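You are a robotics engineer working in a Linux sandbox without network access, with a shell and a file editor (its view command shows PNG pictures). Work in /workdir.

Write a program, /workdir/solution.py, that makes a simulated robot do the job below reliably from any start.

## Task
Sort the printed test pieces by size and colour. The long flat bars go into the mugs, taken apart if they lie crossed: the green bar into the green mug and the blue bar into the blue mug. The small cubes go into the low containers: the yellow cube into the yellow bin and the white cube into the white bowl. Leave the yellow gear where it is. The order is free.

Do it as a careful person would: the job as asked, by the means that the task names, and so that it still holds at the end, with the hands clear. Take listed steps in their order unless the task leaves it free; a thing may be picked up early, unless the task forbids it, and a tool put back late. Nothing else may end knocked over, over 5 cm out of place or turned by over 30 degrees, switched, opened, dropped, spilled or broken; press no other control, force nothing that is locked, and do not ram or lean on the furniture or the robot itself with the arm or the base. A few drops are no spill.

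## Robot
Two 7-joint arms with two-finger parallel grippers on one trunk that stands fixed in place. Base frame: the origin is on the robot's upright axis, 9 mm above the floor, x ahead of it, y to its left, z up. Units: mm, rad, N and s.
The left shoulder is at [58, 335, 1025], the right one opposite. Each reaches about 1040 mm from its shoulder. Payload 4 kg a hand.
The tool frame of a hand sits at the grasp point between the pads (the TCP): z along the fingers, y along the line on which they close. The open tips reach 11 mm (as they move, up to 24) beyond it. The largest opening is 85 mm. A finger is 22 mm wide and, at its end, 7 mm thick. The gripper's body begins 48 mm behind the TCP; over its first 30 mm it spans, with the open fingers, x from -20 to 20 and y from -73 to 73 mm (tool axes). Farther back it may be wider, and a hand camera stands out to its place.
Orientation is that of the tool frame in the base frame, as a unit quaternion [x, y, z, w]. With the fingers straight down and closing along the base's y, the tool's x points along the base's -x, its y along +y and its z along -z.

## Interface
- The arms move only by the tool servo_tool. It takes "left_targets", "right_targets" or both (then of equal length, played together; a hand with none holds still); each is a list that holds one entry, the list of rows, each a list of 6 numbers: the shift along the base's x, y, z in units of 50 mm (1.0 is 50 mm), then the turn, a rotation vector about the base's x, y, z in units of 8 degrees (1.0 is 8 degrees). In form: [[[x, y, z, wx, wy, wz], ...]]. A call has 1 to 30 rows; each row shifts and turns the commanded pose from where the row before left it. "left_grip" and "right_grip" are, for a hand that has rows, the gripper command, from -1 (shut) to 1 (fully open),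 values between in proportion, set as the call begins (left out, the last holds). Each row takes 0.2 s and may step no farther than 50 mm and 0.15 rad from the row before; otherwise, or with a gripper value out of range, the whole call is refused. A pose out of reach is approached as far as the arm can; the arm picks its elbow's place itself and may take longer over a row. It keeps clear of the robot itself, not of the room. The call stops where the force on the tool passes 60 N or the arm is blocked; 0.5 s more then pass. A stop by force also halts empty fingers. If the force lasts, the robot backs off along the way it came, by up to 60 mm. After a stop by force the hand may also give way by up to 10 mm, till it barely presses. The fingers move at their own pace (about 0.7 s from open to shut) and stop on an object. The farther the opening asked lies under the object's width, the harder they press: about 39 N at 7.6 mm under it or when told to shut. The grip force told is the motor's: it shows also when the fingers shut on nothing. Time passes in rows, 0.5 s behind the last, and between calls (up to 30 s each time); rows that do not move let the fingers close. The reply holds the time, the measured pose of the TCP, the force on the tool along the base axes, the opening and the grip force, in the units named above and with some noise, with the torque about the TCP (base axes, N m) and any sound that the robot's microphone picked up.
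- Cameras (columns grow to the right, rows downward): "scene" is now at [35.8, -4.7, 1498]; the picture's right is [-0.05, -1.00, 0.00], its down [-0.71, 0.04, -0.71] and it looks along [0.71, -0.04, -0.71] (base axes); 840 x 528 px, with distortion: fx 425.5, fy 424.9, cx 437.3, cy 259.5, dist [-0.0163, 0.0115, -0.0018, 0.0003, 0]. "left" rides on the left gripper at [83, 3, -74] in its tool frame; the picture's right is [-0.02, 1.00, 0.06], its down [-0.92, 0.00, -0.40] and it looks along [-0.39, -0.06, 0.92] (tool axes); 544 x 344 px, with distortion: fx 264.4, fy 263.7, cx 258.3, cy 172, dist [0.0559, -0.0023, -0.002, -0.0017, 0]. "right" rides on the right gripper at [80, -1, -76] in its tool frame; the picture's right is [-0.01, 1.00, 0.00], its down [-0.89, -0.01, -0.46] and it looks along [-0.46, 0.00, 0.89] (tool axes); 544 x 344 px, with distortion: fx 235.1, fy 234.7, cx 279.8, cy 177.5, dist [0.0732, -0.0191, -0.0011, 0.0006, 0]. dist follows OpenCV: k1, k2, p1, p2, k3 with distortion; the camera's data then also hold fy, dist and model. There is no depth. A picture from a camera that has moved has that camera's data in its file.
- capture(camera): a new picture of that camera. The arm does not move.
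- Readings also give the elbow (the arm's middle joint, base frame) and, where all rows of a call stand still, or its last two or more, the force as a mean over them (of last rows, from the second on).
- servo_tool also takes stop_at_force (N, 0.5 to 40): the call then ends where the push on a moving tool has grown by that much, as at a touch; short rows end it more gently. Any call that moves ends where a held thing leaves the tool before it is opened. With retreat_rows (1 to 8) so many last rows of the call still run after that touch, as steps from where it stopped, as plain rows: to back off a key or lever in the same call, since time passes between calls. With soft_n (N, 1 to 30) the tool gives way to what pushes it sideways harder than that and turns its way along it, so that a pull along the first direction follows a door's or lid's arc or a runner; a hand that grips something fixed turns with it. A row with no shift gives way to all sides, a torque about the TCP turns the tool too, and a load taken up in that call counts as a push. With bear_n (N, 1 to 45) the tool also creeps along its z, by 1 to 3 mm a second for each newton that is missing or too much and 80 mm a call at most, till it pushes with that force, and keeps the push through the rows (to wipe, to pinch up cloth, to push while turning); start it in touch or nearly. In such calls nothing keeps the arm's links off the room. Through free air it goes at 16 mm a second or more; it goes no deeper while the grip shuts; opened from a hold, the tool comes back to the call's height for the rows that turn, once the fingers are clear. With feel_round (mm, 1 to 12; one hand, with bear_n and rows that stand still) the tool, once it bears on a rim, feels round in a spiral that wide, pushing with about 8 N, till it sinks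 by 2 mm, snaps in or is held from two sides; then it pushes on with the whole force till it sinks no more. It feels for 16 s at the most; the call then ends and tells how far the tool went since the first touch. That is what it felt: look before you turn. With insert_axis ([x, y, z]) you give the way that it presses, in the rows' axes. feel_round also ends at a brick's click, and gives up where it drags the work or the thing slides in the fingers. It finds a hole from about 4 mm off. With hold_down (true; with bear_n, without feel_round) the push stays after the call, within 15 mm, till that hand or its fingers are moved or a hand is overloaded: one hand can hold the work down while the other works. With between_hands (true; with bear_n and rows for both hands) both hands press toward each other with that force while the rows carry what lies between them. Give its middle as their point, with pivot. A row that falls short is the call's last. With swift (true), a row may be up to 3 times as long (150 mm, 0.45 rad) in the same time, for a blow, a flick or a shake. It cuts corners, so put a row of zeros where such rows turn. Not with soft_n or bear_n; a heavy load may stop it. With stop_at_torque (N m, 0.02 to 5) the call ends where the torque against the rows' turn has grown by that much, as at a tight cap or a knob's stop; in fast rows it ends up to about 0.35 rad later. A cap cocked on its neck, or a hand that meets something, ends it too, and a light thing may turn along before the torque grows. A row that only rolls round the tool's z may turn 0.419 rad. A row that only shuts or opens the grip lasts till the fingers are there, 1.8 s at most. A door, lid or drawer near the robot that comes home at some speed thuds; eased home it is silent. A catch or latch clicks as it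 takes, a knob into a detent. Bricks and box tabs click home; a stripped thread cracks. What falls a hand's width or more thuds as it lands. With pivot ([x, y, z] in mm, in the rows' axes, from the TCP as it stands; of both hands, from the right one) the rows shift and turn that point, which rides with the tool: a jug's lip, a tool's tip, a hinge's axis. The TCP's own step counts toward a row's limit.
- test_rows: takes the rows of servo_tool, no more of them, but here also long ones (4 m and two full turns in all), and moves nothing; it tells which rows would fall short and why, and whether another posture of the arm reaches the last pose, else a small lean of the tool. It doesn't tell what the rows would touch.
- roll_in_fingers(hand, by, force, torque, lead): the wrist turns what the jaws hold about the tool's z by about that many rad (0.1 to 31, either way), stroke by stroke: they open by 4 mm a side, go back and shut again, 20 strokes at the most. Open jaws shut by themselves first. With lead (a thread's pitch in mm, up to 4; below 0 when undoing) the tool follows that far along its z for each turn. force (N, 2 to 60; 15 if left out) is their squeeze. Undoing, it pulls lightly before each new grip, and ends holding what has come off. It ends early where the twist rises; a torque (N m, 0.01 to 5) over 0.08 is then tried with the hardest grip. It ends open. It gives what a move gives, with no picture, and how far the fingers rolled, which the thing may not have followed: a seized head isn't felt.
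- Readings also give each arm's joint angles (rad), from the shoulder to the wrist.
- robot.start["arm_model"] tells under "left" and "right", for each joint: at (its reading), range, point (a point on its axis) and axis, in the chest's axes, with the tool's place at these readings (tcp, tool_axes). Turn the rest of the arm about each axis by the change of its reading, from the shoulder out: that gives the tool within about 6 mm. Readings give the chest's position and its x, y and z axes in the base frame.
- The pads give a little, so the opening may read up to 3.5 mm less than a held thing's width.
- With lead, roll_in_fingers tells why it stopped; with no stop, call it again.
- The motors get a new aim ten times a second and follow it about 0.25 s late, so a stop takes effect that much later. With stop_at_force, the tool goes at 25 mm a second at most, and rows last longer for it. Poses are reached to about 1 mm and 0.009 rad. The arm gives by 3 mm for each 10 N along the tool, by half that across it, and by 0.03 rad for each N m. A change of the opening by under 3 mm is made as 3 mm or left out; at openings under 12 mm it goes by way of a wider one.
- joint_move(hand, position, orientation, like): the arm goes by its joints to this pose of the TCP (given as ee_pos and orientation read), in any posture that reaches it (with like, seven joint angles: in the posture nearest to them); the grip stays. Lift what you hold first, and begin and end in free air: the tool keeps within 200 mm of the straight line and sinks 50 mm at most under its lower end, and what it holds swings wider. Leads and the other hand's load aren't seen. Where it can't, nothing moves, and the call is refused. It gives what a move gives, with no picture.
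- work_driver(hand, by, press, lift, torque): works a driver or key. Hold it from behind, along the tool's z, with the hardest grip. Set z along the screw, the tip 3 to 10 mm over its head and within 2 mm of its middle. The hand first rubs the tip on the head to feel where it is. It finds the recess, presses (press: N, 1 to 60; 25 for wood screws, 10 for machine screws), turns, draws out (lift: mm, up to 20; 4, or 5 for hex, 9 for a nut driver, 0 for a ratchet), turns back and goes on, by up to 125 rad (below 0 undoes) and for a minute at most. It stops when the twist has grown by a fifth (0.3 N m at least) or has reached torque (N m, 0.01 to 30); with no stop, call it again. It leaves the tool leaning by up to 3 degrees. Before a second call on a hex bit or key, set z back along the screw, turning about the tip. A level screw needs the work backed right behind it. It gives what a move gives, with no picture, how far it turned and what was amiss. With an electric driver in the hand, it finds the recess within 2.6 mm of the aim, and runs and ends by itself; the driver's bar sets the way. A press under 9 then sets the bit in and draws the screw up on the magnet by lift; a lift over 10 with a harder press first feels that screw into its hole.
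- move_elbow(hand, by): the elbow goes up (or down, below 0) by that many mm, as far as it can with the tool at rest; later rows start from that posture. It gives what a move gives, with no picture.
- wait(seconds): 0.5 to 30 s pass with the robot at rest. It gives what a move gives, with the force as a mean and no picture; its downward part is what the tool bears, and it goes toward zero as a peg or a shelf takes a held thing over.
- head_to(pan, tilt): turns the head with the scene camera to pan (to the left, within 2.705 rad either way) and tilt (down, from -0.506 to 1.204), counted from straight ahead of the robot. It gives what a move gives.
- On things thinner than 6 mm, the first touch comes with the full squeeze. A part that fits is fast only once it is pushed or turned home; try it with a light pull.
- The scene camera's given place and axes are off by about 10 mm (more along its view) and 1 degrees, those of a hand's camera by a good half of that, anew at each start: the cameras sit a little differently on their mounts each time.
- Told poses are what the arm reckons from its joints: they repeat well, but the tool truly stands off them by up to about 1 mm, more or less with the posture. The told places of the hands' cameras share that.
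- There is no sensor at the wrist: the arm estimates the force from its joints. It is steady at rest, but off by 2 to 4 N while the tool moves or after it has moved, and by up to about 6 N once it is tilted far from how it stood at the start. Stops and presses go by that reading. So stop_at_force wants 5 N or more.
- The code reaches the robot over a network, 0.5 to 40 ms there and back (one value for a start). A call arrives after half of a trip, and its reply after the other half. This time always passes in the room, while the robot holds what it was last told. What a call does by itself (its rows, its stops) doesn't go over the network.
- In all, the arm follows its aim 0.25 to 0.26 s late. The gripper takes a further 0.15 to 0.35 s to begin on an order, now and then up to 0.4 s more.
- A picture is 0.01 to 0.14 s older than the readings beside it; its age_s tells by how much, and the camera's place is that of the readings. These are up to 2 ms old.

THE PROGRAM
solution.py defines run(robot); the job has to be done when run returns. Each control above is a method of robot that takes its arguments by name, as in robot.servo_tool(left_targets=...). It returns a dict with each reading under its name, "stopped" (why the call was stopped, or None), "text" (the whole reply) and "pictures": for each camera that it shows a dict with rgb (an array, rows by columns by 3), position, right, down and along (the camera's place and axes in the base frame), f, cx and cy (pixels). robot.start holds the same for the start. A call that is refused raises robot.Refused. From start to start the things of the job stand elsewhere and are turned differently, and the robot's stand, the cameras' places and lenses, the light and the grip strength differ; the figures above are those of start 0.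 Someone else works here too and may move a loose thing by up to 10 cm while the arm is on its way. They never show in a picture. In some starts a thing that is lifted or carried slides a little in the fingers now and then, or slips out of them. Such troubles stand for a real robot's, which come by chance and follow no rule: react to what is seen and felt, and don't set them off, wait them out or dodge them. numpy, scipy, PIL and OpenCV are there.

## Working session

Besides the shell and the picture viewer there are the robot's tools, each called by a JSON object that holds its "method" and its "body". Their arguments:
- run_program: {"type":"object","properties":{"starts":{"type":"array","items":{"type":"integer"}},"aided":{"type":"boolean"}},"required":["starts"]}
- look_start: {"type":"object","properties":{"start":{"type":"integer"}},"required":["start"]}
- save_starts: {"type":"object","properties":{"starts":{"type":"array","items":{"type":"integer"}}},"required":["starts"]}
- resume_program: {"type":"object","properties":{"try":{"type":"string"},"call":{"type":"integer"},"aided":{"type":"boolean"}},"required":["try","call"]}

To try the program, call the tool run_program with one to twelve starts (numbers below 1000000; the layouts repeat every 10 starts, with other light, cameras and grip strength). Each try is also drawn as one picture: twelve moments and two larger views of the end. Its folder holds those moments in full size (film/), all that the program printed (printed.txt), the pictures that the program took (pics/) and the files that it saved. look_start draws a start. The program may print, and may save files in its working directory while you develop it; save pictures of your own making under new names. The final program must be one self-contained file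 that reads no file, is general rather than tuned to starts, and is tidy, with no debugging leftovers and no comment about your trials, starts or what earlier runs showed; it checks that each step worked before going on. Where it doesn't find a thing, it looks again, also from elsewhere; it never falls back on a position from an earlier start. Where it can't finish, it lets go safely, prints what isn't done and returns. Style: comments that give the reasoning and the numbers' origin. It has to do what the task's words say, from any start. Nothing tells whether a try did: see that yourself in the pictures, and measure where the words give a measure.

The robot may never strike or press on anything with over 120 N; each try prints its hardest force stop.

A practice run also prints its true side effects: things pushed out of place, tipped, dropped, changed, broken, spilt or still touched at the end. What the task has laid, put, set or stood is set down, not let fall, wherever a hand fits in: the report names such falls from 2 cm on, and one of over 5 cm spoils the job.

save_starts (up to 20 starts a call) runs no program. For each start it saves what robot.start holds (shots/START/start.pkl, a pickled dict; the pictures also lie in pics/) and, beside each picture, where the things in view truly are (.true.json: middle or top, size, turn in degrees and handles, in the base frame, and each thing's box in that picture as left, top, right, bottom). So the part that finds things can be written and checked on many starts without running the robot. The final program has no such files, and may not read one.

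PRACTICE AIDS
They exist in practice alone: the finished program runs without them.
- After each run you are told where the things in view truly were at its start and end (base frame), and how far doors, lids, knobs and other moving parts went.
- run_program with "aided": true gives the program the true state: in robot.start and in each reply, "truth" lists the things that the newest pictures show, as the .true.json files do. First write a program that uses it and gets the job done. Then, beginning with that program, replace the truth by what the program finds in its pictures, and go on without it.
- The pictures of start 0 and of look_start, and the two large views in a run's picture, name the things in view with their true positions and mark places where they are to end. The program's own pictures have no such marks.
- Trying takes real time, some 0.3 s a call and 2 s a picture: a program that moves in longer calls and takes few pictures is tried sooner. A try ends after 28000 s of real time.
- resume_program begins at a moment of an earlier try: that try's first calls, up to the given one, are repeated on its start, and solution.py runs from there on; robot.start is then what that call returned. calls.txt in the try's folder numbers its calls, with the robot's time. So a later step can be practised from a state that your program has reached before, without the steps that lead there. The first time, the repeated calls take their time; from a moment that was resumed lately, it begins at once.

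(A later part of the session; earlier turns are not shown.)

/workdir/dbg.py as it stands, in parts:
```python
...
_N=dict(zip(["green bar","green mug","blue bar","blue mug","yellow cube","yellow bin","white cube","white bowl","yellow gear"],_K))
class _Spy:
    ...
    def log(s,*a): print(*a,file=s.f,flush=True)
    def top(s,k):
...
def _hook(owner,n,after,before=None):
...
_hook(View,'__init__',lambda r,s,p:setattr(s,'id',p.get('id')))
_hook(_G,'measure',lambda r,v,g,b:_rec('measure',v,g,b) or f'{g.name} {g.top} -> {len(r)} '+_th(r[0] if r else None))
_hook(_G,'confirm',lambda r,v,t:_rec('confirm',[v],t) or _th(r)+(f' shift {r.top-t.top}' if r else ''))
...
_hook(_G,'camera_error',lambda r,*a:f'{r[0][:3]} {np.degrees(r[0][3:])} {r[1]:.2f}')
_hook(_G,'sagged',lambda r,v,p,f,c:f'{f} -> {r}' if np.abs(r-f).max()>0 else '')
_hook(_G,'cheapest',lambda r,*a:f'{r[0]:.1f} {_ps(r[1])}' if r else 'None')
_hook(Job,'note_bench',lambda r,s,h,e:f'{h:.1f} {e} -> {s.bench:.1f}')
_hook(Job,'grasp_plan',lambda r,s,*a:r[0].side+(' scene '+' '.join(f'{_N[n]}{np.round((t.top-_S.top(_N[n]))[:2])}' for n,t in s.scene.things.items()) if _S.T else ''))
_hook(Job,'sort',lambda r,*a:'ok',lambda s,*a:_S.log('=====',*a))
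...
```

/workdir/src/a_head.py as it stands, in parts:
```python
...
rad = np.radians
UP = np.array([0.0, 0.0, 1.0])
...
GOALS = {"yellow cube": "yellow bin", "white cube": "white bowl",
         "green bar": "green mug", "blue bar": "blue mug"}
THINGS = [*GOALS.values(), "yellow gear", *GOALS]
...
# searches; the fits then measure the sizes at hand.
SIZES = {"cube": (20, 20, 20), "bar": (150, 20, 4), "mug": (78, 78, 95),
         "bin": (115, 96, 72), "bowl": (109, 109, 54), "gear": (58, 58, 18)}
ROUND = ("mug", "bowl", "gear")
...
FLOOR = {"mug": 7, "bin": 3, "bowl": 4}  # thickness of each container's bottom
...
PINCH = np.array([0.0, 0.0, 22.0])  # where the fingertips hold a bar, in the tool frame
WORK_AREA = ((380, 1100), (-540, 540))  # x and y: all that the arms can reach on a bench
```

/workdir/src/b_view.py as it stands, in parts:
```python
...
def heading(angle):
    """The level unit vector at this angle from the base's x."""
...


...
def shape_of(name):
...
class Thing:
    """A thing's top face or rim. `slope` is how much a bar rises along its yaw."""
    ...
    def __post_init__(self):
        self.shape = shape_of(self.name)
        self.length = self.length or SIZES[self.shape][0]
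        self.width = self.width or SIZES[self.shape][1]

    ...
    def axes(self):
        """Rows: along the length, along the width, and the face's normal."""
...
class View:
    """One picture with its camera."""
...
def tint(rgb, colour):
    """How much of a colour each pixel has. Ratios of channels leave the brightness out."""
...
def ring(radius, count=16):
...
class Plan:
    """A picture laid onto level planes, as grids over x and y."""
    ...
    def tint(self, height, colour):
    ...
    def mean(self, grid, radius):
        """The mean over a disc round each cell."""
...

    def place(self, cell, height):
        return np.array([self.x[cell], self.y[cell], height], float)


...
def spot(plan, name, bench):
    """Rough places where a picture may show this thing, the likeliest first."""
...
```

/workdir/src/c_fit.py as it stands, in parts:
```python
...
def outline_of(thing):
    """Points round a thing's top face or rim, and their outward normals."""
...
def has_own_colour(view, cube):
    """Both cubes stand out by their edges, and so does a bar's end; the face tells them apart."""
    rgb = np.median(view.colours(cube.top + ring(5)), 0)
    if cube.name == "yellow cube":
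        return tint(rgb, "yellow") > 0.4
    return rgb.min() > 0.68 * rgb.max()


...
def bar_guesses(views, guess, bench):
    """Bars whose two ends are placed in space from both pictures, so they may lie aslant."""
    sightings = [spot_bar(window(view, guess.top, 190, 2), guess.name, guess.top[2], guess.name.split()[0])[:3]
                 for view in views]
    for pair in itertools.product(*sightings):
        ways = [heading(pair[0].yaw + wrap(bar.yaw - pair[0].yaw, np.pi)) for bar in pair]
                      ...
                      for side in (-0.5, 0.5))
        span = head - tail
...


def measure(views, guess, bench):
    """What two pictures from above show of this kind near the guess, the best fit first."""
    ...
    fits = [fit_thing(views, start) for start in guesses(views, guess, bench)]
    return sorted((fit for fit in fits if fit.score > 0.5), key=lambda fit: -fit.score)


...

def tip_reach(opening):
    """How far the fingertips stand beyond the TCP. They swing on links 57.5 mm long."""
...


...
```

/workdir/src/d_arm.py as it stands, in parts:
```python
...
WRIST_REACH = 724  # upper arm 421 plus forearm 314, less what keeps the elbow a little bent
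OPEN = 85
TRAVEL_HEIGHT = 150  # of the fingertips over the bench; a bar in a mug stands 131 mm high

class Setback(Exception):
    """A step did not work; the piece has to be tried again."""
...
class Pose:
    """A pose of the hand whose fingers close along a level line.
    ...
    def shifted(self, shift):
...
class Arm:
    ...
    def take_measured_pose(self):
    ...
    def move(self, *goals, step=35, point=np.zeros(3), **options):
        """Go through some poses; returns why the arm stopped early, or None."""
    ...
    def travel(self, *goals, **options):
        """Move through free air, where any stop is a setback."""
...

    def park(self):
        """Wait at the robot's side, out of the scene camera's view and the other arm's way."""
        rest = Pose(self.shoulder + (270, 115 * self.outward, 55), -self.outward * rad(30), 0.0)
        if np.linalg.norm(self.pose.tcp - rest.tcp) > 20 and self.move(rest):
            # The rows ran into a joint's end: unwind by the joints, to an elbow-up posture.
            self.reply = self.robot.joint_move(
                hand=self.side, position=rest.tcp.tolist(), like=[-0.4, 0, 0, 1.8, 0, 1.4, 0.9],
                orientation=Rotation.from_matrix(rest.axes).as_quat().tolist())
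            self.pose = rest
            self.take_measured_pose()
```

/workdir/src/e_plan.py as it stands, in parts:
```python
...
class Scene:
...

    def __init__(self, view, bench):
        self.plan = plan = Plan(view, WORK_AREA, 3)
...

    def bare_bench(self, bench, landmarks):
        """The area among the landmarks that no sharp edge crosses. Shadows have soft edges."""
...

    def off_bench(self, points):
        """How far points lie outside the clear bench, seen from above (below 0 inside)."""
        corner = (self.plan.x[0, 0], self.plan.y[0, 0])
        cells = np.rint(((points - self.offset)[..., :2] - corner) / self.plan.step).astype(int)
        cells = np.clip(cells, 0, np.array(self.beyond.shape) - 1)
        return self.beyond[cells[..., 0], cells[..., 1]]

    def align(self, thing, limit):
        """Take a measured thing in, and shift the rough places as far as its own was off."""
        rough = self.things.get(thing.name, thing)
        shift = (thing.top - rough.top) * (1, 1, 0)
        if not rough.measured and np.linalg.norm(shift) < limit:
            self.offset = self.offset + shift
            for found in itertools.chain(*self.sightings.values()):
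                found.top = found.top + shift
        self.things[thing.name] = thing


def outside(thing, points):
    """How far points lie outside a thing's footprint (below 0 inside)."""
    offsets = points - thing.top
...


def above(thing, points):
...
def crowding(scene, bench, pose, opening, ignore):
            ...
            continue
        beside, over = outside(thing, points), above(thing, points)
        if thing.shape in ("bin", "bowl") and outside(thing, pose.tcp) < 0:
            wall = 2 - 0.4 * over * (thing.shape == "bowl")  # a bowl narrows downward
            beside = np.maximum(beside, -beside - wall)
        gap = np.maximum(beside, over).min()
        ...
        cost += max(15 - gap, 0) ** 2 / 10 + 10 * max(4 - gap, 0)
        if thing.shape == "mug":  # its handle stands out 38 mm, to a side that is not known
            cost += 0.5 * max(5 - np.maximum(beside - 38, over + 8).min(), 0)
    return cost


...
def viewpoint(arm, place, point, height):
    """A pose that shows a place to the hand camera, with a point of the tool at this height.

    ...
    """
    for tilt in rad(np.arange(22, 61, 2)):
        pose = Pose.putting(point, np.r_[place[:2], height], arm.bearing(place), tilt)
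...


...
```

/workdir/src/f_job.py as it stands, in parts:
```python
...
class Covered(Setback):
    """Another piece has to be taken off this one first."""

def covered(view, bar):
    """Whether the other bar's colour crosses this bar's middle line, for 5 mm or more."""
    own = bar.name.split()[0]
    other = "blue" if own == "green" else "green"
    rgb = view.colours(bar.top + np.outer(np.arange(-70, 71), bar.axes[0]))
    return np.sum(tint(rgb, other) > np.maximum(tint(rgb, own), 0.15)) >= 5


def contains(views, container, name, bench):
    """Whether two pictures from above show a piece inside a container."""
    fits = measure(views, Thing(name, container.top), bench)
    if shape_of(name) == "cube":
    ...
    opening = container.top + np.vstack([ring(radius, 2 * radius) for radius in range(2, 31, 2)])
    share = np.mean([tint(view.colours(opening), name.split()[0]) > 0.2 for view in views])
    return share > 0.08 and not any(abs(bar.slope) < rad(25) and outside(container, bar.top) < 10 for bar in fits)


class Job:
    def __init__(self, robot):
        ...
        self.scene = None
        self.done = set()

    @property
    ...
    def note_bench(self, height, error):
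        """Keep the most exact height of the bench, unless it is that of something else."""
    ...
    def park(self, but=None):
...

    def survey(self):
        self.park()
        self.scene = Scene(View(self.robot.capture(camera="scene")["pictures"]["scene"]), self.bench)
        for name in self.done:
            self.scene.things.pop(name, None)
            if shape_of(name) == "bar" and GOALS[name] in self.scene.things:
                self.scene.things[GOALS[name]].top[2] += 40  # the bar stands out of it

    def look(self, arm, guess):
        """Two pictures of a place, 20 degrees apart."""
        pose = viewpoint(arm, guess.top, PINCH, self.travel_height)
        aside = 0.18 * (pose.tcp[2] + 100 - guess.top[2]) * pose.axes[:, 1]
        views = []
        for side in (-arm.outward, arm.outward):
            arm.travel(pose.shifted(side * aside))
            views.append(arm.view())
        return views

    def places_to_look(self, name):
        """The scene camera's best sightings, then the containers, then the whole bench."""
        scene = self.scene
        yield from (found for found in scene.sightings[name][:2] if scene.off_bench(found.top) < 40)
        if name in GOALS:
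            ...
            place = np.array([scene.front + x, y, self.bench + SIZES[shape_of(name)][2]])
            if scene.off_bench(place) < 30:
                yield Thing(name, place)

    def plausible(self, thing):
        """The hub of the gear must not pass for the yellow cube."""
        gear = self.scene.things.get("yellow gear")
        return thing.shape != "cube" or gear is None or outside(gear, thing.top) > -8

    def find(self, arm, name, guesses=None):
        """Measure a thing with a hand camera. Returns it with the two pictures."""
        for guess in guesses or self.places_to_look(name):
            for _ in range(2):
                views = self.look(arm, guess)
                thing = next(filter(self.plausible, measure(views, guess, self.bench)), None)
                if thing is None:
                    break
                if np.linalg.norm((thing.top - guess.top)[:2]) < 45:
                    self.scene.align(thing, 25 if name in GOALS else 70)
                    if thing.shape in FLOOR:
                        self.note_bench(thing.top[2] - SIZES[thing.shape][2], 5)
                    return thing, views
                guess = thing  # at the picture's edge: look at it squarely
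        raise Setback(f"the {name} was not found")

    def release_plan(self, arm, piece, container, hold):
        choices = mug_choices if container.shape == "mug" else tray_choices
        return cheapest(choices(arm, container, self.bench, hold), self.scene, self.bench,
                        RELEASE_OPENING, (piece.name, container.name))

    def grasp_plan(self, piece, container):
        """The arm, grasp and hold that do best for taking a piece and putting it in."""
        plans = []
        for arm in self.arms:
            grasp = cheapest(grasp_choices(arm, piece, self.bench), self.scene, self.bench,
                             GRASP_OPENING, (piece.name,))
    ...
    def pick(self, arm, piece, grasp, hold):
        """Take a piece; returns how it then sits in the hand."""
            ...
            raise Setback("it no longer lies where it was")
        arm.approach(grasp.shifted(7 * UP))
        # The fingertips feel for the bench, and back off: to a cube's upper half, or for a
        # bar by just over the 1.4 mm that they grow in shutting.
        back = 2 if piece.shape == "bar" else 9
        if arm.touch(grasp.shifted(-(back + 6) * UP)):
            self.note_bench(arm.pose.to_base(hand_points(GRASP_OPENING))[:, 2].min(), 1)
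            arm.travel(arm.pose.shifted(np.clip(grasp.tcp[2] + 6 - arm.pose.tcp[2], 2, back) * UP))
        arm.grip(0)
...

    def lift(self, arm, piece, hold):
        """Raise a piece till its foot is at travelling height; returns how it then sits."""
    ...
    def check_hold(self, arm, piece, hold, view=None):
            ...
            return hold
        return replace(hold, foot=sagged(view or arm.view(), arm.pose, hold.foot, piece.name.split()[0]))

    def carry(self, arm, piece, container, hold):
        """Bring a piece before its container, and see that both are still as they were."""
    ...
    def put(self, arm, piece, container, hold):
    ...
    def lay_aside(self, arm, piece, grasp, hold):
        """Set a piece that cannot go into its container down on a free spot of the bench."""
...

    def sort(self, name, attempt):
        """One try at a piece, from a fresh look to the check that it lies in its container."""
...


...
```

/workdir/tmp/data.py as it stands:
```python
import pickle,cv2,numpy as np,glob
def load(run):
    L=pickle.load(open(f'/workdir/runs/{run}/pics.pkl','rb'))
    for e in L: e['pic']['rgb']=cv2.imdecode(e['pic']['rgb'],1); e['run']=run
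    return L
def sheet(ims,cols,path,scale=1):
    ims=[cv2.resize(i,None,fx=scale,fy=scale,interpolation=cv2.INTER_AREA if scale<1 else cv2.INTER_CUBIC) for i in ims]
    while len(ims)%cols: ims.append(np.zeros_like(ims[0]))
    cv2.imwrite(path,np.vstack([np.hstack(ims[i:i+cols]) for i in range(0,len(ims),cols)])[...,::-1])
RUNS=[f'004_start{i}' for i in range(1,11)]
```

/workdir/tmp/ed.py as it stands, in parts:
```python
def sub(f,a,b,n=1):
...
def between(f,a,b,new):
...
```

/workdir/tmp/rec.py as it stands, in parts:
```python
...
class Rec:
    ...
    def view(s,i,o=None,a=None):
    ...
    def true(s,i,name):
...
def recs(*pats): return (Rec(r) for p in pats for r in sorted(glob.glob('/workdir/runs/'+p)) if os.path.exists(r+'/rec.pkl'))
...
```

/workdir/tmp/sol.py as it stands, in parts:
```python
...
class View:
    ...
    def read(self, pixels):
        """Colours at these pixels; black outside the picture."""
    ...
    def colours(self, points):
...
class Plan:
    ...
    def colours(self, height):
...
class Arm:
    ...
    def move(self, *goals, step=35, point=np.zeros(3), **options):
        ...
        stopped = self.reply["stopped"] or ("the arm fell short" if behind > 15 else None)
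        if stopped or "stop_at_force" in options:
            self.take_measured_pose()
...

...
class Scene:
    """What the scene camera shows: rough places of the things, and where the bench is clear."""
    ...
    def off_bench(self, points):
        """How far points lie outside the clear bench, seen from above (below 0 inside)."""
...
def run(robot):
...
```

```bash
cd /workdir/runs && f(){ sed 's/   servo//; s/stop_at_force/sf/; s/STOP stopped/STOP/' | cut -c1-185; }; awk '/GRASP_PLAN/{n++} n==1' 007_start12/log.txt | head -36 | f; echo ......; grep -B16 "PRINT The white cube: stopped" 007_start12/log.txt | f; echo ......; grep -B20 "PRINT The blue bar: the fingers" 007_start16/log.txt | f; echo .....; grep -B4 -A6 "fell short" 007_start18/log.txt | f
```

```text
GRASP_PLAN right scene bin[1. 0.] bowl[4. 0.] gmug[10.  1.] bmug[19. -3.] gear[-2. -3.] ycube[1. 0.] wcube[323. 209.] gbar[10.  2.] bbar[6. 0.] [1.4s]
 r 31.3 8  [724.4  12.6 932.6] [73. 16.] F [0.9, 3.3, -1.5] w 85.2 [ 0.5  1.1  0.7  0.4 -0.9  1.5  1. ]  
 r 32.9 1 {'right_grip': -0.1} [724.4  12.8 932.2] [73. 16.] F [1.5, 1.3, -0.4] w 38.1 [ 0.5  1.1  0.7  0.4 -0.9  1.5  1. ]  
 r 37.8 22 {'sf': 8} [746.3  22.  826.2] [73. 16.] F [1.3, -0.1, -2.0] w 38.1 [ 0.5  1.3  0.7  0.4 -0.9  1.4  1.1]  
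  pic 5 right
CONFIRM yellow cube [746.5  29.  779.2] yaw 72 sl 0 20.2x20.1 sc 1.00 ERR [0.5 1.  1.2] -0 shift [-0.2  0.9 -0. ] [0.0s]
 r 39.6 6 {'sf': 8} [744.9  22.3 799.6] [73. 16.] F [0.3, 0.8, -0.8] w 38.1 [ 0.5  1.3  0.7  0.5 -0.9  1.3  1.1]  
 r 42.6 12 {'sf': 5.5} [744.7  21.9 782.7] [73. 16.] F [-0.3, 0.0, -0.5] w 38.1 [ 0.5  1.3  0.7  0.5 -0.9  1.3  1.1]  STOP in row 12 (right hand): the force on the tool changed by as mu
NOTE_BENCH 757.5 1 -> 757.5 [0.0s]
 r 43.3 1  [745.4  21.3 791.1] [73. 16.] F [-1.8, 1.7, -0.2] w 38.1 [ 0.5  1.3  0.7  0.5 -0.9  1.3  1.1]  
 r 44.4 1 {'right_grip': -1.0} [745.6  22.1 792.2] [73. 16.] F [-1.5, 0.7, 0.2] w 20.1 [ 0.5  1.3  0.7  0.5 -0.9  1.3  1.1]  
      * ycube [748.0, 27.0, 768.0] 163.0 0 [758.0, 778.0] in tool [-1.5  0.9 24.7]
 r 45.6 3  [745.4  22.2 811.1] [73. 16.] F [-1.1, 1.5, -0.2] w 20.1 [ 0.5  1.3  0.7  0.4 -0.9  1.4  1.1]  
      * ycube [747.0, 27.0, 787.0] 163.0 0 [777.0, 797.0] in tool [-1.8  0.1 24.6]
 r 47.3 6  [724.8  13.5 929.4] [73. 16.] F [0.9, 1.9, -1.3] w 20.1 [ 0.5  1.1  0.7  0.4 -0.9  1.5  1. ]  
      * ycube [727.0, 19.0, 905.0] 163.0 0 [895.0, 916.0] in tool [-1.1  0.5 25.1]
 r 50.0 10  [ 834.8 -169.3  928.6] [12. 22.] F [0.1, 0.3, -2.2] w 20.1 [ 0.4  1.1  0.9  0.6 -0.9  1.2  0.3]  
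      * ycube [843.0, -168.0, 905.0] 102.0 6 [894.0, 916.0] in tool [-1.2  0.4 25. ]
  pic 6 right
CONFIRM yellow bin [ 894.6 -157.1  833.1] yaw 151 sl -0 113.5x95.1 sc 0.91 ERR [ 1.6 -0.1  0.1] -0 shift [ 0.1 -0.3  0. ] [0.0s]
CHEAPEST 18.9 [ 908.1 -149.3  808.3] 30 32 [0.7s]
 r 52.3 4  [ 898.  -150.3  928.3] [30. 32.] F [0.6, 2.1, -0.8] w 20.1 [ 0.3  1.2  0.8  0.4 -1.   1.2  0.6]  
      * ycube [909.0, -144.0, 907.0] 120.0 16 [894.0, 919.0] in tool [-0.6  0.  24.8]
 r 57.6 23 {'sf': 8} [ 908.9 -148.3  814.3] [30. 32.] F [1.3, 2.1, -1.6] w 20.1 [ 0.3  1.3  0.8  0.5 -1.1  1.   0.7]  
      * ycube [920.0, -143.0, 793.0] 120.0 16 [781.0, 805.0] in tool [-0.9  1.  24.6]
 r 59.1 5 {'sf': 5.5} [ 907.2 -149.2  807.2] [30. 32.] F [1.0, 1.5, -0.7] w 20.1 [ 0.3  1.3  0.8  0.5 -1.1  1.   0.7]  
      * ycube [918.0, -144.0, 786.0] 119.0 16 [773.0, 798.0] in tool [-1.1  0.8 24.3]
 r 60.3 1 {'right_grip': -0.4} [ 907.2 -149.2  807.3] [30. 32.] F [1.1, 1.5, -0.8] w 25.1 [ 0.3  1.3  0.8  0.5 -1.1  1.   0.7]  
      * ycube [941.0, -149.0, 771.0] 151.0 0 [761.0, 781.0] in tool [ 5.7 16.4 46.4]
 r 61.8 5  [ 907.1 -150.6  838. ] [30. 32.] F [-0.3, 1.8, -3.0] w 25.1 [ 0.3  1.3  0.8  0.5 -1.1  1.   0.7]  
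 r 63.3 5  [ 897.8 -150.7  929.4] [30. 32.] F [1.4, 2.2, -2.5] w 25.1 [ 0.3  1.2  0.8  0.4 -1.   1.2  0.6]  
 r 65.0 1 {'right_grip': 1.0} [ 897.9 -151.2  929.6] [30. 32.] F [2.1, 2.4, -1.7] w 84.9 [ 0.3  1.2  0.8  0.4 -1.   1.2  0.6]  
 r 66.4 4  [ 842.3 -204.4  928.3] [12. 22.] F [-0.5, 1.9, -1.9] w 84.9 [ 0.4  1.1  0.9  0.6 -0.9  1.2  0.3]  
  pic 7 right
 r 67.6 3  [ 827.5 -136.9  928.1] [12. 22.] F [-0.1, 0.8, 0.3] w 84.9 [ 0.5  1.1  0.9  0.6 -0.9  1.2  0.2]  
  pic 8 right
......
  pic 20 right
MEASURE white cube [ 908.7 -154.8  829.5] -> 2 white cube [ 942.1 -149.3  782. ] yaw 150 sl -0 20.3x19.8 sc 0.76 ERR [404.1  52.7   4. ] -1 [0.3s]
CHEAPEST None [0.0s]
CHEAPEST 105.9 [ 929.2 -162.4  788.5] 45 48 [0.0s]
CHEAPEST 3.1 [ 664.4 -127.3  798.8] 19 18 [0.1s]
GRASP_PLAN right scene bin[16.  2.] bowl[1. 0.] gmug[10.  1.] bmug[16. -3.] gear[-5. -6.] wcube[404.  53.] gbar[10.  1.] bbar[6. 1.] [0.2s]
 r 107.1 7  [ 929.8 -163.5  928. ] [45. 48.] F [1.6, 0.6, -1.6] w 84.9 [ 0.1  1.2  0.5  0.5 -1.2  1.   1.1]  
 r 108.5 1 {'right_grip': -0.1} [ 929.8 -163.4  928.2] [46. 48.] F [1.6, 0.8, -1.6] w 38.4 [ 0.1  1.2  0.5  0.5 -1.2  1.   1.1]  
 r 113.4 22 {'sf': 8} [ 930.5 -163.8  826.5] [45. 48.] F [1.4, 2.5, 2.4] w 38.8 [ 0.1  1.3  0.5  0.6 -1.3  0.9  1.3]  
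      * ycube [938.0, -147.0, 771.0] 151.0 0 [761.0, 781.0] in tool [-29.8  -6.6  49.9]
      * bin [887.0, -154.0, 796.0] 61.0 0 [758.0, 833.0] in tool [-38.4 -37.9   2.8]
  pic 21 right
CONFIRM white cube [ 937.1 -148.2  782. ] yaw 150 sl -0 19.4x20.3 sc 0.87 ERR [399.1  53.8   4. ] -1 shift [-5.   1.1 -0. ] [0.0s]
 r 114.8 7 {'sf': 8} [ 930.5 -163.4  823.4] [46. 48.] F [1.0, 2.7, -1.1] w 38.4 [ 0.1  1.3  0.5  0.6 -1.3  0.9  1.3]  STOP in row 4 (right hand): the force on the tool changed by as muc
      * ycube [935.0, -146.0, 771.0] 150.0 0 [761.0, 781.0] in tool [-28.6  -9.1  46.6]
      * bin [884.0, -152.0, 796.0] 60.0 0 [758.0, 833.0] in tool [-36.6 -41.2   0.1]
PRINT The white cube: stopped in row 4 (right hand): the force on the tool changed by as much as was asked; the commanded pose now lies on the row's line, as far along as the tool got.
......
MEASURE blue bar [648.8  22.1 758.7] -> 1 blue bar [659.7  29.1 757.7] yaw 135 sl 2 150.9x19.8 sc 1.00 ERR [-0.3  2.1 -1.3] 0 [0.2s]
CHEAPEST 2.4 [703.3 -14.1 779.9] -45 4 [0.0s]
CHEAPEST 0.0 [ 906.4 -116.1  896.1] -28 71 [0.0s]
CHEAPEST 1.6 [704.  -14.7 779.6] -45 2 [0.0s]
CHEAPEST 3.0 [ 908.1 -113.5  896.8] -15 69 [0.0s]
GRASP_PLAN left scene bin[12.  9.] bowl[-1.  3.] gmug[6. 8.] bmug[-0.  1.] gear[-47. 657.] bbar[-0.  2.] [0.0s]
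 r 213.8 16  [ 327.7 -449.5 1081.4] [30.  0.] F [0.0, 0.3, -0.3] w 85.1 [-0.7 -0.  -0.3  1.8 -0.   1.4  1. ]  
 l 218.7 18  [688.8  -4.4 928.6] [-45.   4.] F [-1.1, 2.0, -0.1] w 85.1 [ 0.5  1.1  0.1  0.4 -0.1  1.6  0.3]  
 l 220.8 1 {'left_grip': -0.1} [688.9  -4.7 928.2] [-45.   4.] F [0.1, 1.0, 0.7] w 38.4 [ 0.5  1.1  0.1  0.4 -0.1  1.6  0.3]  
 l 225.9 23 {'sf': 8} [704.7 -14.5 814.5] [-45.   4.] F [0.4, 1.2, 1.3] w 38.4 [ 0.5  1.2  0.1  0.5 -0.1  1.4  0.3]  
  pic 35 left
CONFIRM blue bar [659.3  29.  757.7] yaw 135 sl 4 150.9x21.1 sc 0.77 ERR [-0.7  2.  -1.3] -0 shift [-0.5 -0.1  0. ] [0.1s]
 l 227.9 6 {'sf': 8} [702.9 -14.  787.2] [-44.   4.] F [-1.1, -1.3, -0.9] w 38.4 [ 0.5  1.2  0.1  0.5 -0.1  1.3  0.3]  
 l 229.9 8 {'sf': 5.5} [704.2 -14.3 779.6] [-45.   4.] F [-0.8, -0.2, 0.9] w 38.4 [ 0.5  1.3  0.1  0.5 -0.1  1.3  0.3]  STOP in row 7 (left hand): the force on the tool changed by as mu
NOTE_BENCH 755.8 1 -> 755.8 [0.0s]
 l 230.6 1  [703.9 -13.9 782. ] [-45.   4.] F [0.0, -0.6, -1.3] w 38.4 [ 0.5  1.3  0.1  0.5 -0.1  1.3  0.3]  
 l 232.2 1 {'left_grip': -1.0} [704.1 -14.9 784.4] [-45.   5.] F [-2.5, -0.5, 3.6] w 0.0 [ 0.5  1.2  0.1  0.5 -0.1  1.3  0.3]  
      * bbar [667.0, 34.0, 757.0] -37.0 0 [755.0, 759.0] in tool [-62.9  -8.6  22.2]
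 l 233.5 1 {'left_grip': -0.1} [704.1 -13.9 783.2] [-45.   4.] F [-1.7, -2.1, 4.2] w 38.0 [ 0.5  1.3  0.1  0.5 -0.1  1.3  0.3]  
      * bbar [678.0, 46.0, 757.0] -37.0 0 [755.0, 759.0] in tool [-62.6 -24.   21.6]
PRINT The blue bar: the fingers did not close on it.
.....
  pic 61 right
CAMERA_ERROR [-2.8 -1.8  4.1] [-0.  -0.   0.3] 0.58 [0.6s]
MEASURE green mug [671.6   0.  838.9] -> 0 None [0.0s]
 r 237.0 6  [714.3 -29.4 912.9] [26. 22.] F [-1.7, -1.7, 0.9] w 85.1 [ 3.1 -1.2  1.7  1.1  1.4  1.3 -0.6] !!right hand out of reach, approached as far as the arm can: row 4 (row 4: join
PRINT The green bar: the arm fell short.
===== green bar 2
 r 241.9 18  [ 327.3 -450.3 1080.2] [30.  0.] F [-0.3, 0.5, -0.4] w 85.1 [ 1.6 -0.8  1.   1.8  0.7  1.8 -0.1]  
  pic 62 scene
 l 246.9 19  [743.3  -1.1 914.5] [-29.  22.] F [-0.1, 0.3, 1.6] w 85.1 [ 0.4  0.9 -0.   0.9 -0.   0.9  0.1]  
  pic 63 left
CAMERA_ERROR [-2.1 -4.6 -1.4] [-0.  -0.  -0.5] 0.53 [0.6s]
```

```bash
cd /workdir/tmp && cat > t_grip.py <<'EOF'
import re,glob,sys
for f in sorted(sum((glob.glob(f'/workdir/runs/{p}/log.txt') for p in sys.argv[1:]),[])):
    for blk in open(f).read().split('=====')[1:]:
        L=blk.split('\n')
        if 'bar' not in L[0]: continue
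        S=[(i,l) for i,l in enumerate(L) if l.startswith('   servo')]
        for n,(i,l) in enumerate(S):
            if "grip': -1.0" in l:
                z=lambda l:float(re.search(r'\[ *[-\d.]+ +[-\d.]+ +([-\d.]+) *\]',l).group(1)); T=lambda l:float(l.split()[2])
                k=max(m for m in range(n) if 'stop_at_force' in S[m][1])
                tool=[re.search(r'(\d+) \[[^]]*\] in tool (.*)',x).groups() for x in L[S[n+1][0]:S[min(n+3,len(S)-1)][0]] if '*' in x and L[0].split()[0][0]+'bar' in x][:2] if n+1<len(S) else ''
                slip=[round(T(x)-T(l),1) for _,x in S[n:] if 'left the tool' in x]
                print(f.split('/')[-2],L[0],'touch' if 'STOP' in S[k][1] else 'NOTOUCH','dz %.1f %.1f'%(z(S[n-1][1])-z(S[k][1]),z(l)-z(S[k][1])),re.search(r'\] (\[[^]]*\] F.* w [\d.]+)',l).group(1),tool,'SLIP %s'%slip if slip else '','SAG' if 'SAGGED' in blk else ''); break
EOF
python t_grip.py '006*' '007*'
```

```text
006_start0  green bar 0 touch dz 2.5 1.7 [87.  0.] F [0.1, 0.1, 0.0] w 20.1 [('0', '[-62.2   0.2  17.9]'), ('0', '[-62.2   0.3  18.7]')]  
006_start0  blue bar 0 NOTOUCH dz 0.0 1.7 [-43.   6.] F [0.6, -1.0, 6.3] w 20.1 [('0', '[-63.9  -0.2  15.5]'), ('0', '[-64.2  -0.4  16.4]')]  
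007_start11  green bar 0 touch dz 2.0 2.0 [-94.   0.] F [-0.1, 2.1, -2.7] w 20.1 [('0', '[-65.   -0.4  18.1]'), ('0', '[-64.5   0.4  18.2]')]  
007_start11  blue bar 0 touch dz 2.1 2.2 [-44.   0.] F [-0.7, 1.7, -2.4] w 20.1 [('2', '[-64.2  -0.4  25.7]'), ('2', '[-64.2  -0.   25. ]')]  
007_start12  green bar 0 touch dz 2.3 2.3 [87. -0.] F [0.4, 0.1, -0.9] w 20.1 [('0', '[-63.9  -0.4  19. ]'), ('0', '[-64.   -0.1  19.7]')]  
007_start12  blue bar 0 touch dz 0.9 1.5 [-43.  14.] F [0.8, 0.8, 1.4] w 20.1 [('0', '[-61.3  -0.1   9.2]'), ('0', '[-61.4   0.3   9.5]')]  
007_start13  green bar 0 touch dz 1.5 1.6 [-83.   1.] F [1.4, 1.5, 0.1] w 20.0 [('0', '[-66.6  -0.1  17.8]'), ('5', '[-66.6   0.3  23.5]')]  
007_start13  blue bar 0 touch dz 2.5 2.5 [-34.   1.] F [0.4, 0.8, 0.4] w 20.0 [('0', '[-65.7   0.1  22.1]'), ('0', '[-65.3  -0.   22.5]')] SLIP [4.4] 
007_start13  blue bar 1 touch dz 2.2 2.3 [-31.  11.] F [1.1, 1.1, 1.0] w 20.0 [('180', '[-65.   -0.5  13.4]'), ('180', '[-65.   -1.   13.1]')]  
007_start14  green bar 0 touch dz 0.8 1.3 [-96.   1.] F [-0.3, -3.1, 2.3] w 20.0 [] SLIP [1.2] 
007_start14  green bar 0 touch dz 2.0 2.0 [-96.   1.] F [-2.2, -1.8, -2.2] w 20.0 [('0', '[-64.2   0.6  17.5]')] SLIP [2.9] 
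007_start15  green bar 0 touch dz 2.0 2.2 [84.  2.] F [-0.9, 0.4, 1.9] w 20.0 [('0', '[-62.5   0.5  17.9]'), ('0', '[-62.6   0.6  17.4]')]  
007_start15  blue bar 0 touch dz 2.0 2.0 [-46.  11.] F [-1.8, 1.1, 1.2] w 20.0 [('0', '[-65.1  -0.   12.4]'), ('0', '[-64.3  -0.3  12.8]')]  
007_start16  green bar 0 touch dz 2.1 2.1 [85.  7.] F [0.1, -0.2, 0.4] w 20.1 [('0', '[-64.   -1.5  11.8]'), ('0', '[-63.5  -1.5  11.6]')]  
007_start16  blue bar 0 touch dz 2.4 4.8 [-45.   5.] F [-2.5, -0.5, 3.6] w 0.0 []  
007_start16  blue bar 1 touch dz 2.4 2.4 [-37.   6.] F [-0.1, -0.1, -2.6] w 20.1 [('0', '[-60.    0.8  18.6]'), ('0', '[-60.7   0.6  18.8]')]  
007_start17  green bar 0 touch dz 2.2 2.1 [-90.  -0.] F [0.2, -0.6, -0.2] w 19.8 [('0', '[-64.8   0.   19.4]'), ('0', '[-64.4   0.2  19.5]')]  
007_start18  green bar 2 touch dz 2.1 2.2 [84.  1.] F [0.6, -0.3, -0.6] w 20.1 [('0', '[-64.3  -0.2  17.1]'), ('0', '[-64.7  -0.9  17.7]')]  
007_start18  blue bar 0 touch dz 2.1 2.1 [133.   1.] F [0.7, 1.4, -0.5] w 20.1 [('2', '[-60.9  -2.7  40.4]')] SLIP [1.5] 
007_start18  blue bar 1 touch dz 2.0 2.0 [137.   1.] F [-0.8, 0.6, -0.1] w 20.1 [('0', '[-62.4   0.   21. ]'), ('3', '[-62.1  -0.3  25.2]')] SLIP [18.6] 
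007_start19  green bar 0 touch dz 2.5 1.3 [89.  1.] F [1.4, 0.3, -1.0] w 20.0 [('0', '[-63.4  -1.2  17.7]'), ('0', '[-63.5  -0.3  17.2]')]  
007_start19  blue bar 0 touch dz 2.4 2.4 [-41.   8.] F [-0.8, -0.1, -1.8] w 20.0 [('0', '[-64.9  -0.6  15.2]'), ('0', '[-64.7   0.4  16.1]')]  
007_start20  green bar 0 touch dz 2.2 2.2 [86.  0.] F [-0.3, 0.5, -0.1] w 20.1 [('0', '[-63.8   0.   19.3]'), ('0', '[-63.7  -0.5  19. ]')]  
007_start20  blue bar 2 touch dz 2.3 2.3 [-44.   5.] F [-0.5, -1.0, 1.1] w 20.1 [('0', '[-60.    0.8  17.8]'), ('0', '[-60.1   0.5  17.9]')]  
```

```bash
cd /workdir/tmp && cat > t_scene.py <<'EOF'
from rec import *
ims=[]
for r in recs(*sys.argv[1:]):
    I=[i for i,p in enumerate(r.pics) if p['cam']=='scene']; said=set()
    for i in I[:8]:
        if r.true(i,'yellow bin') is None: continue
        T={n:r.true(i,n) for n in THINGS}; bench=T['green mug'].top[2]-95; v=r.view(i); sc=Scene(v,bench)
        off=np.median([(sc.things[n].top-T[n].top) for n in GOALS.values() if n in sc.things],0)
        for n in THINGS:
            if n in GOALS and np.linalg.norm((T[n].top-T[GOALS[n]].top)[:2])<60 or 'gear' in n: continue
            d=[np.linalg.norm((s.top-off-T[n].top)[:2]) for s in sc.sightings[n]]
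            rank=next((k for k,x in enumerate(d) if x<30),None)
            if rank!=0 and n not in said: said.add(n); print(r.run,i,n,'rank',rank,[(s.top[:2],round(float(s.score),2),round(sc.off_bench(s.top))) for s in sc.sightings[n][:3]],T[n].top+off)
        if i==I[0]:
            im=sc.plan.colours(bench).astype(np.uint8); im[np.abs(sc.beyond)<4]=(255,0,255); im=im[::-1,::-1].copy(); cv2.putText(im,r.run[-3:],(2,12),0,0.4,(255,255,255),1); ims.append(im); print(r.run,'off',off)
sheet(ims[:12],3,'a.png',1.15)
EOF
python t_scene.py '007*' | sed 's/array//g'
```

```text
007_start11 off [11.2  5.7  0. ]
007_start12 0 white cube rank 1 [(([845.,  -3.]), 0.16, -111), (([ 530., -210.]), 0.24, 13), (([962.,   9.]), 0.1, 4)] [ 535. -213.  778.]
007_start12 off [ -3. -11.   0.]
007_start13 off [-1.7  2.5  0. ]
007_start14 off [50.7 -7.1  0. ]
007_start15 off [6.5 0.6 0. ]
007_start16 0 white cube rank 1 [(([854., -78.]), 0.16, -85), (([551.,  -9.]), 0.3, 12), (([662.,  18.]), 0.09, -104)] [559.6  -1.3 775. ]
007_start16 off [ 1.6 11.7  0. ]
007_start17 off [19.4  5.3  0. ]
007_start18 off [-17.5  -7.3   0.5]
007_start19 off [11.3 -2.7  0. ]
007_start20 off [34.4 -3.  -1. ]
```

View /workdir/tmp/a.png

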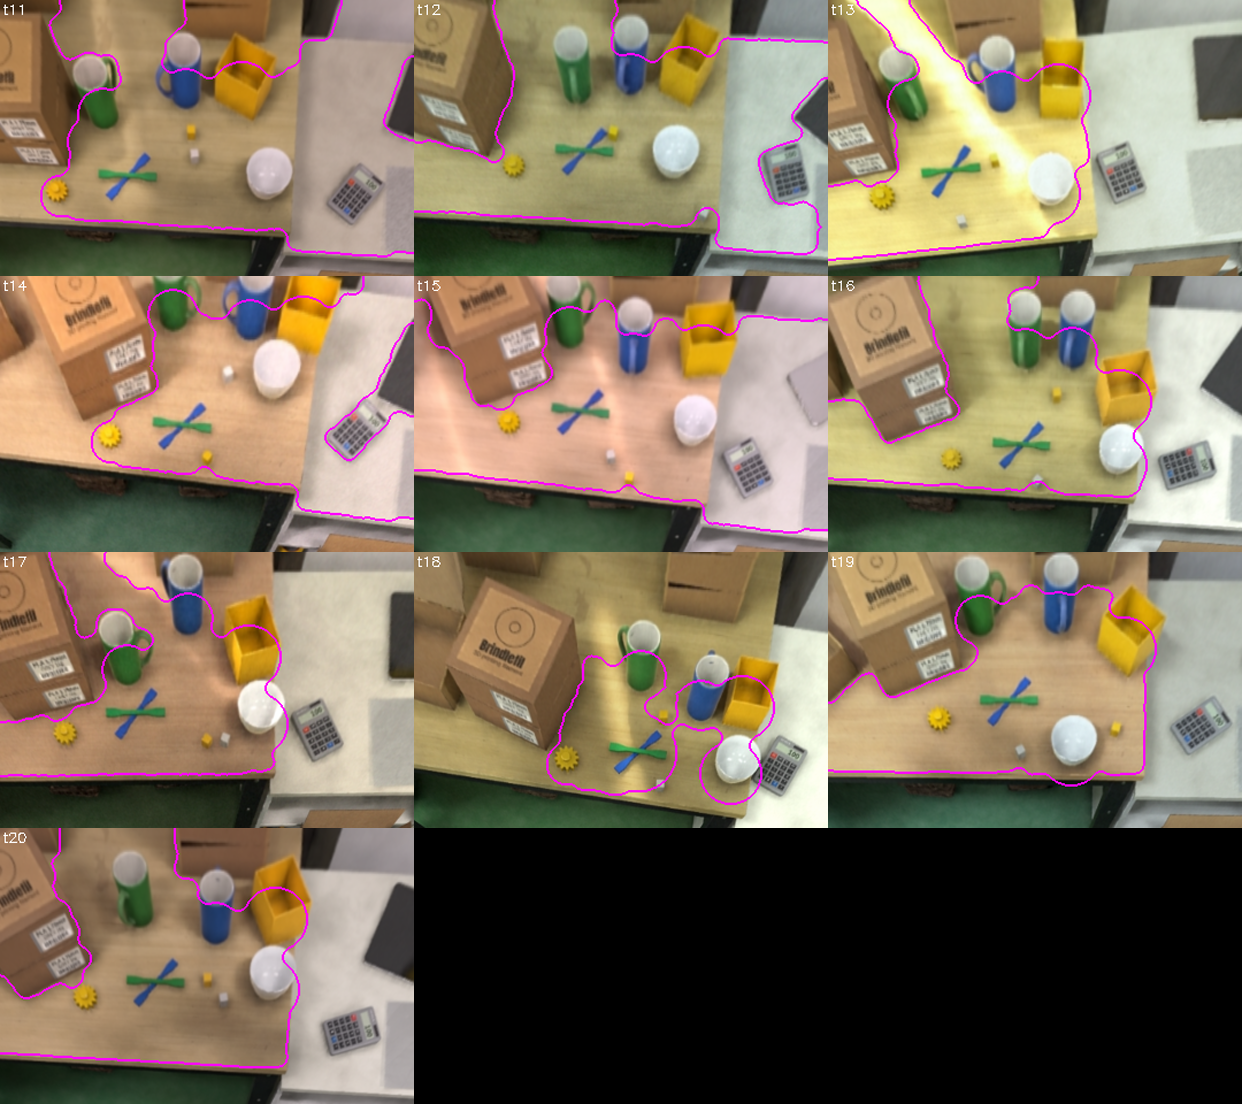

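```bash
cd /workdir/tmp && python - <<'EOF'
from ed import *
sub('a_head.py','''"mug": (78, 78, 95),
''','''"mug": (78, 78, 95), "handle": (40, 16, 87),
''')
sub('b_view.py','''        self.shape = shape_of(self.name)
''','''        self.colour, self.shape = self.name.split()
''')
sub('c_fit.py','guess.name.split()[0])[:3]','guess.colour)[:3]')
sub('c_fit.py','def measure(views, guess, bench):','def measure(views, guess, bench, least=0.58):')
sub('c_fit.py','if fit.score > 0.5)','if fit.score > least)')
sub('c_fit.py','0.68 * rgb.max()','0.65 * rgb.max()')
sub('c_fit.py','def tip_reach','''def handle_of(views, mug):
    """A mug's handle is where its colour stands out beyond the rim in both pictures."""
    spokes = mug.top - 12 * UP + np.array([ring(radius, 36) for radius in (48, 56, 64)])
    colour = np.min([tint(view.colours(spokes), mug.colour) for view in views], 0).mean(0)
    yaw = rad(10 * ndimage.gaussian_filter1d(colour, 1, mode="wrap").argmax())
    return Thing(f"{mug.colour} handle", mug.top - 8 * UP + 58 * heading(yaw), yaw, measured=True)


def tip_reach''')
between('e_plan.py','    def __init__(self, view, bench):','    def bare_bench','''    def __init__(self, view, bench, done, offset):
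        self.plan = plan = Plan(view, WORK_AREA, 3)
        self.filled = {GOALS[name] for name in done}
        self.sightings = {name: spot(plan, name, bench) for name in THINGS if name not in done}
        landmarks = [found[0] for name, found in self.sightings.items() if found and shape_of(name) != "cube"]
        clear = self.bare_bench(bench, landmarks)
        for thing in landmarks:
            clear |= np.hypot(plan.x - thing.top[0], plan.y - thing.top[1]) < thing.length / 2 + 25
        corners = [plan.cells(thing.top)[::-1] for thing in landmarks if thing.shape != "gear"]
        if corners:  # between the things of the job there is only bench
            clear = cv2.fillConvexPoly(clear.astype(np.uint8), cv2.convexHull(np.int32(corners)), 1) > 0
        # Bridge the small things and the streaks of light, 50 mm across at most.
        near = ndimage.distance_transform_edt(~clear) * plan.step < 25
        clear = ndimage.binary_fill_holes(ndimage.distance_transform_edt(near) * plan.step >= 25)
        self.front = offset[0] + (np.percentile(plan.x[clear], 1) if clear.any() else WORK_AREA[0][0])
        self.beyond = (ndimage.distance_transform_edt(~clear) - ndimage.distance_transform_edt(clear)) * plan.step
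        self.offset = np.zeros(3)  # from this camera's places to those that a hand measures
        self.shift(offset)
        # Labels and the insides of mugs look like cubes, but do not lie on the clear bench.
        for name in GOALS.keys() - done:
            self.sightings[name].sort(key=lambda thing: -thing.score / max(self.off_bench(thing.top) - 8, 8))
        self.things = {name: found[0] for name, found in self.sightings.items() if found}

''')
between('e_plan.py','    def off_bench','def outside','''    def off_bench(self, points):
        """How far points lie outside the clear bench, seen from above (below 0 inside)."""
        return self.beyond[self.plan.cells(points - self.offset)]

    def shift(self, shift):
        self.offset = self.offset + shift
        for found in itertools.chain(*self.sightings.values()):
            found.top = found.top + shift

    def take_in(self, thing):
        """Take a measured thing in, and shift the rough places as far as its own was off."""
        rough = self.things.get(thing.name, thing)
        shift = (thing.top - rough.top) * (1, 1, 0)
        # The scene camera errs by up to 60 mm. A piece that is much off has been moved.
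        if not rough.measured and np.linalg.norm(shift) < (25 if thing.name in GOALS else 75):
            self.shift(shift)
        self.things[thing.name] = thing


''')
sub('b_view.py','''    def place(self, cell, height):''','''    def cells(self, points):
        """The cells under points, or the nearest ones."""
        cells = np.rint((points[..., :2] - (self.x[0, 0], self.y[0, 0])) / self.step).astype(int)
        return tuple(np.moveaxis(np.clip(cells, 0, np.array(self.x.shape) - 1), -1, 0))

    def place(self, cell, height):''')
sub('e_plan.py','''        beside, over = outside(thing, points), above(thing, points)
''','''        beside, over = outside(thing, points), above(thing, points)
        if thing.shape == "mug" and thing.name in scene.filled:
            over -= 40  # the bar stands out of it
''')
sub('e_plan.py','''        if thing.shape == "mug":  # its handle stands out 38 mm, to a side that is not known
            cost += 0.5 * max(''','''        if thing.shape == "mug":  # a handle or a bar may stand out to any side
            cost += 0.3 * max(''')
sub('e_plan.py','rad(np.arange(22, 61, 2))','rad(np.arange(26, 61, 2))')
between('d_arm.py','    def park(self):',None,'''    def park(self):
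        """Wait at the robot's side, out of the scene camera's view and the other arm's way."""
        rest = Pose(self.shoulder + (270, 115 * self.outward, 55), -self.outward * rad(30), 0.0)
        if np.linalg.norm(self.pose.tcp - rest.tcp) < 20:
            return
        # Over many moves the elbow wanders toward a joint's end; unwind it in this free air.
        if self.move(rest) or np.abs(self.reply[f"{self.side}_joint angles"] - ELBOW_UP).max() > 0.9:
            self.reply = self.robot.joint_move(
                hand=self.side, position=rest.tcp.tolist(), like=ELBOW_UP.tolist(),
                orientation=Rotation.from_matrix(rest.axes).as_quat().tolist())
            self.pose = rest
            self.take_measured_pose()


''')
sub('d_arm.py','OPEN = 85\n','ELBOW_UP = np.array([-0.45, 0, 0, 1.8, 0, 1.4, 1.0])  # either arm\'s joints when it is parked\nOPEN = 85\n')
sub('f_job.py','''def covered(''','''class Missing(Setback):
    """A thing was not seen anywhere on the bench."""


def covered(''')
sub('f_job.py','''    own = bar.name.split()[0]
    other = "blue" if own == "green" else "green"''','''    other = "blue" if bar.colour == "green" else "green"''')
sub('f_job.py','tint(rgb, own)','tint(rgb, bar.colour)')
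sub('f_job.py','piece.name.split()[0]','piece.colour')
sub('f_job.py','''Thing(name, container.top), bench)''','''Thing(name, container.top), bench, least=0.4)''')
sub('f_job.py','name.split()[0]) > 0.2','container.colour) > 0.2')
between('f_job.py','    def survey','    def places_to_look','''    def survey(self):
        self.park()
        view = View(self.robot.capture(camera="scene")["pictures"]["scene"])
        self.scene = Scene(view, self.bench, self.done, self.scene.offset if self.scene else np.zeros(3))

    def look(self, arm, guess):
        """Two pictures of a place, 20 degrees apart."""
        pose = viewpoint(arm, guess.top, PINCH, self.travel_height)
        aside = 0.18 * (pose.tcp[2] + 100 - guess.top[2]) * pose.axes[:, 1]
        views = []
        for side in (-arm.outward, arm.outward):
            # Pictures are older than the readings, so the arm is given two rows to come to rest.
            arm.travel(*[pose.shifted(side * aside)] * 3)
            views.append(arm.view())
        return views

''')
sub('f_job.py','scene.sightings[name][:2]','scene.sightings[name][:3]')
sub('f_job.py','''            if scene.off_bench(place) < 30:''','''            if scene.off_bench(place) < (30 if x < 100 else -10):  # tall things stand at the back''')
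between('f_job.py','    def plausible','    def release_plan','''    def plausible(self, thing):
        """The gear's hub or a flat patch must not pass for a cube, nor one mug for the other."""
        twin = {"green mug": "blue mug", "blue mug": "green mug", "yellow cube": "yellow gear"}.get(thing.name)
        if twin in self.scene.things and outside(self.scene.things[twin], thing.top) < -5:
            return False
        return thing.shape != "cube" or thing.top[2] > self.bench + 10 - self.bench_error

    def inspect(self, arm, guess):
        """Measure a thing near a guess. Returns it with the two pictures, or None."""
        for _ in range(2):
            views = self.look(arm, guess)
            thing = next(filter(self.plausible, measure(views, guess, self.bench)), None)
            if thing is None:
                break
            if np.linalg.norm((thing.top - guess.top)[:2]) < 45:
                self.scene.take_in(thing)
                if thing.shape in FLOOR:
                    self.note_bench(thing.top[2] - SIZES[thing.shape][2], 6)
                if thing.shape == "mug":
                    self.scene.take_in(handle_of(views, thing))
                return thing, views
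            guess = thing  # at the picture's edge: look at it squarely
        return None

    def find(self, arm, name):
        for guess in self.places_to_look(name):
            if found := self.inspect(arm, guess):
                return found
        raise Missing(f"the {name} was not found")

''')
sub('f_job.py','grasp.shifted(7 * UP)','grasp.shifted(10 * UP)')
sub('f_job.py','''by just over the 1.4 mm that they grow in shutting.
        back = 2 if''','''by just under the 1.4 mm that they grow in shutting.
        back = 1 if''')
sub('f_job.py','arm.pose.tcp[2], 2, back)','arm.pose.tcp[2], 1, back)')
between('f_job.py','    def sort(self',None,'''    def sort(self, name):
        """One try at a piece, from a fresh look to the check that it lies in its container."""
        self.survey()
        # Look with the hand on the things' side; if its search led nowhere, with the other.
        side = sum(thing.top[1] for thing in self.scene.things.values() if thing.name in (name, GOALS[name]))
        searches = sum(isinstance(trouble, Missing) for trouble in self.troubles[name])
        arm = self.arms[(int(side < 0) + searches) % 2]
        container, views = self.find(arm, GOALS[name])
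        if contains(views, container, name, self.bench):
            return
        piece, views = self.find(arm, name)
        if piece.shape == "cube" and outside(container, piece.top) < -8:
            return
        if piece.shape == "bar" and all(covered(view, piece) for view in views):
            raise Covered("it lies under the other bar")
        for other in list(self.scene.things.values()):  # what stands within the hand's width
            if other.shape in FLOOR and not other.measured and outside(other, outline_of(piece)[0]).min() < 90:
                self.inspect(arm, other)
        arm, grasp, hold = self.grasp_plan(piece, container)
        self.park(but=arm)
        hold = self.pick(arm, piece, grasp, hold)
        try:
            hold = self.lift(arm, piece, hold)
            container, hold = self.carry(arm, piece, container, hold)
            self.put(arm, piece, container, hold)
        finally:
            if arm.holding:
                self.lay_aside(arm, piece, grasp, hold)
        container, views = self.inspect(arm, container) or self.find(arm, container.name)
        if not contains(views, container, name, self.bench):
            raise Setback("it is not seen in its container")

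    def pending(self):
        """The pieces that are worth another try: a dozen each, a vain search counting as four."""
        return [name for name, troubles in self.troubles.items() if name not in self.done
                and sum(4 if isinstance(trouble, Missing) else 1 for trouble in troubles) < 12]

    def work(self):
        self.robot.head_to(pan=0.0, tilt=0.8)  # the whole bench is then in view
        while self.pending():
            for name in self.pending():
                for _ in range(4):
                    try:
                        self.sort(name)
                    except (Setback, self.robot.Refused) as trouble:
                        print(f"Setback with the {name}: {trouble}.")
                        self.troubles[name].append(trouble)
                        if not isinstance(trouble, (Covered, Missing)):
                            continue
                    else:
                        self.done.add(name)
                    break


def run(robot):
    job = Job(robot)
    job.work()
    job.park()
    for name, container in GOALS.items():
        if name in job.done:
            print(f"The {name} is in the {container}.")
        else:
            print(f"Not done: the {name} is not in the {container} ({job.troubles[name][-1]}).")
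''')
sub('f_job.py','''        self.done = set()
''','''        self.done, self.troubles = set(), {name: [] for name in GOALS}
''')
sub('/workdir/dbg.py',"lambda r,v,g,b:","lambda r,v,g,b,**k:")
sub('/workdir/dbg.py',"_hook(_G,'sagged'","_hook(_G,'handle_of',lambda r,v,m:f'{np.degrees(r.yaw):.0f}'+(f\" true {_S.T[_N[m.name]]['yaw']%360}\" if _S.T else ''))\n_hook(_G,'sagged'")
sub('/workdir/dbg.py',"for n,t in s.scene.things.items())","for n,t in s.scene.things.items() if n in _N)")
EOF
cd .. && ./mk.sh && cd tmp && sed -i 's/Scene(v,bench)/Scene(v,bench,set(),np.zeros(3))/' t_scene.py && python t_scene.py '007*' | sed 's/array//g' | grep -v " off"
```

```text
1213 tmp/sol.py
```

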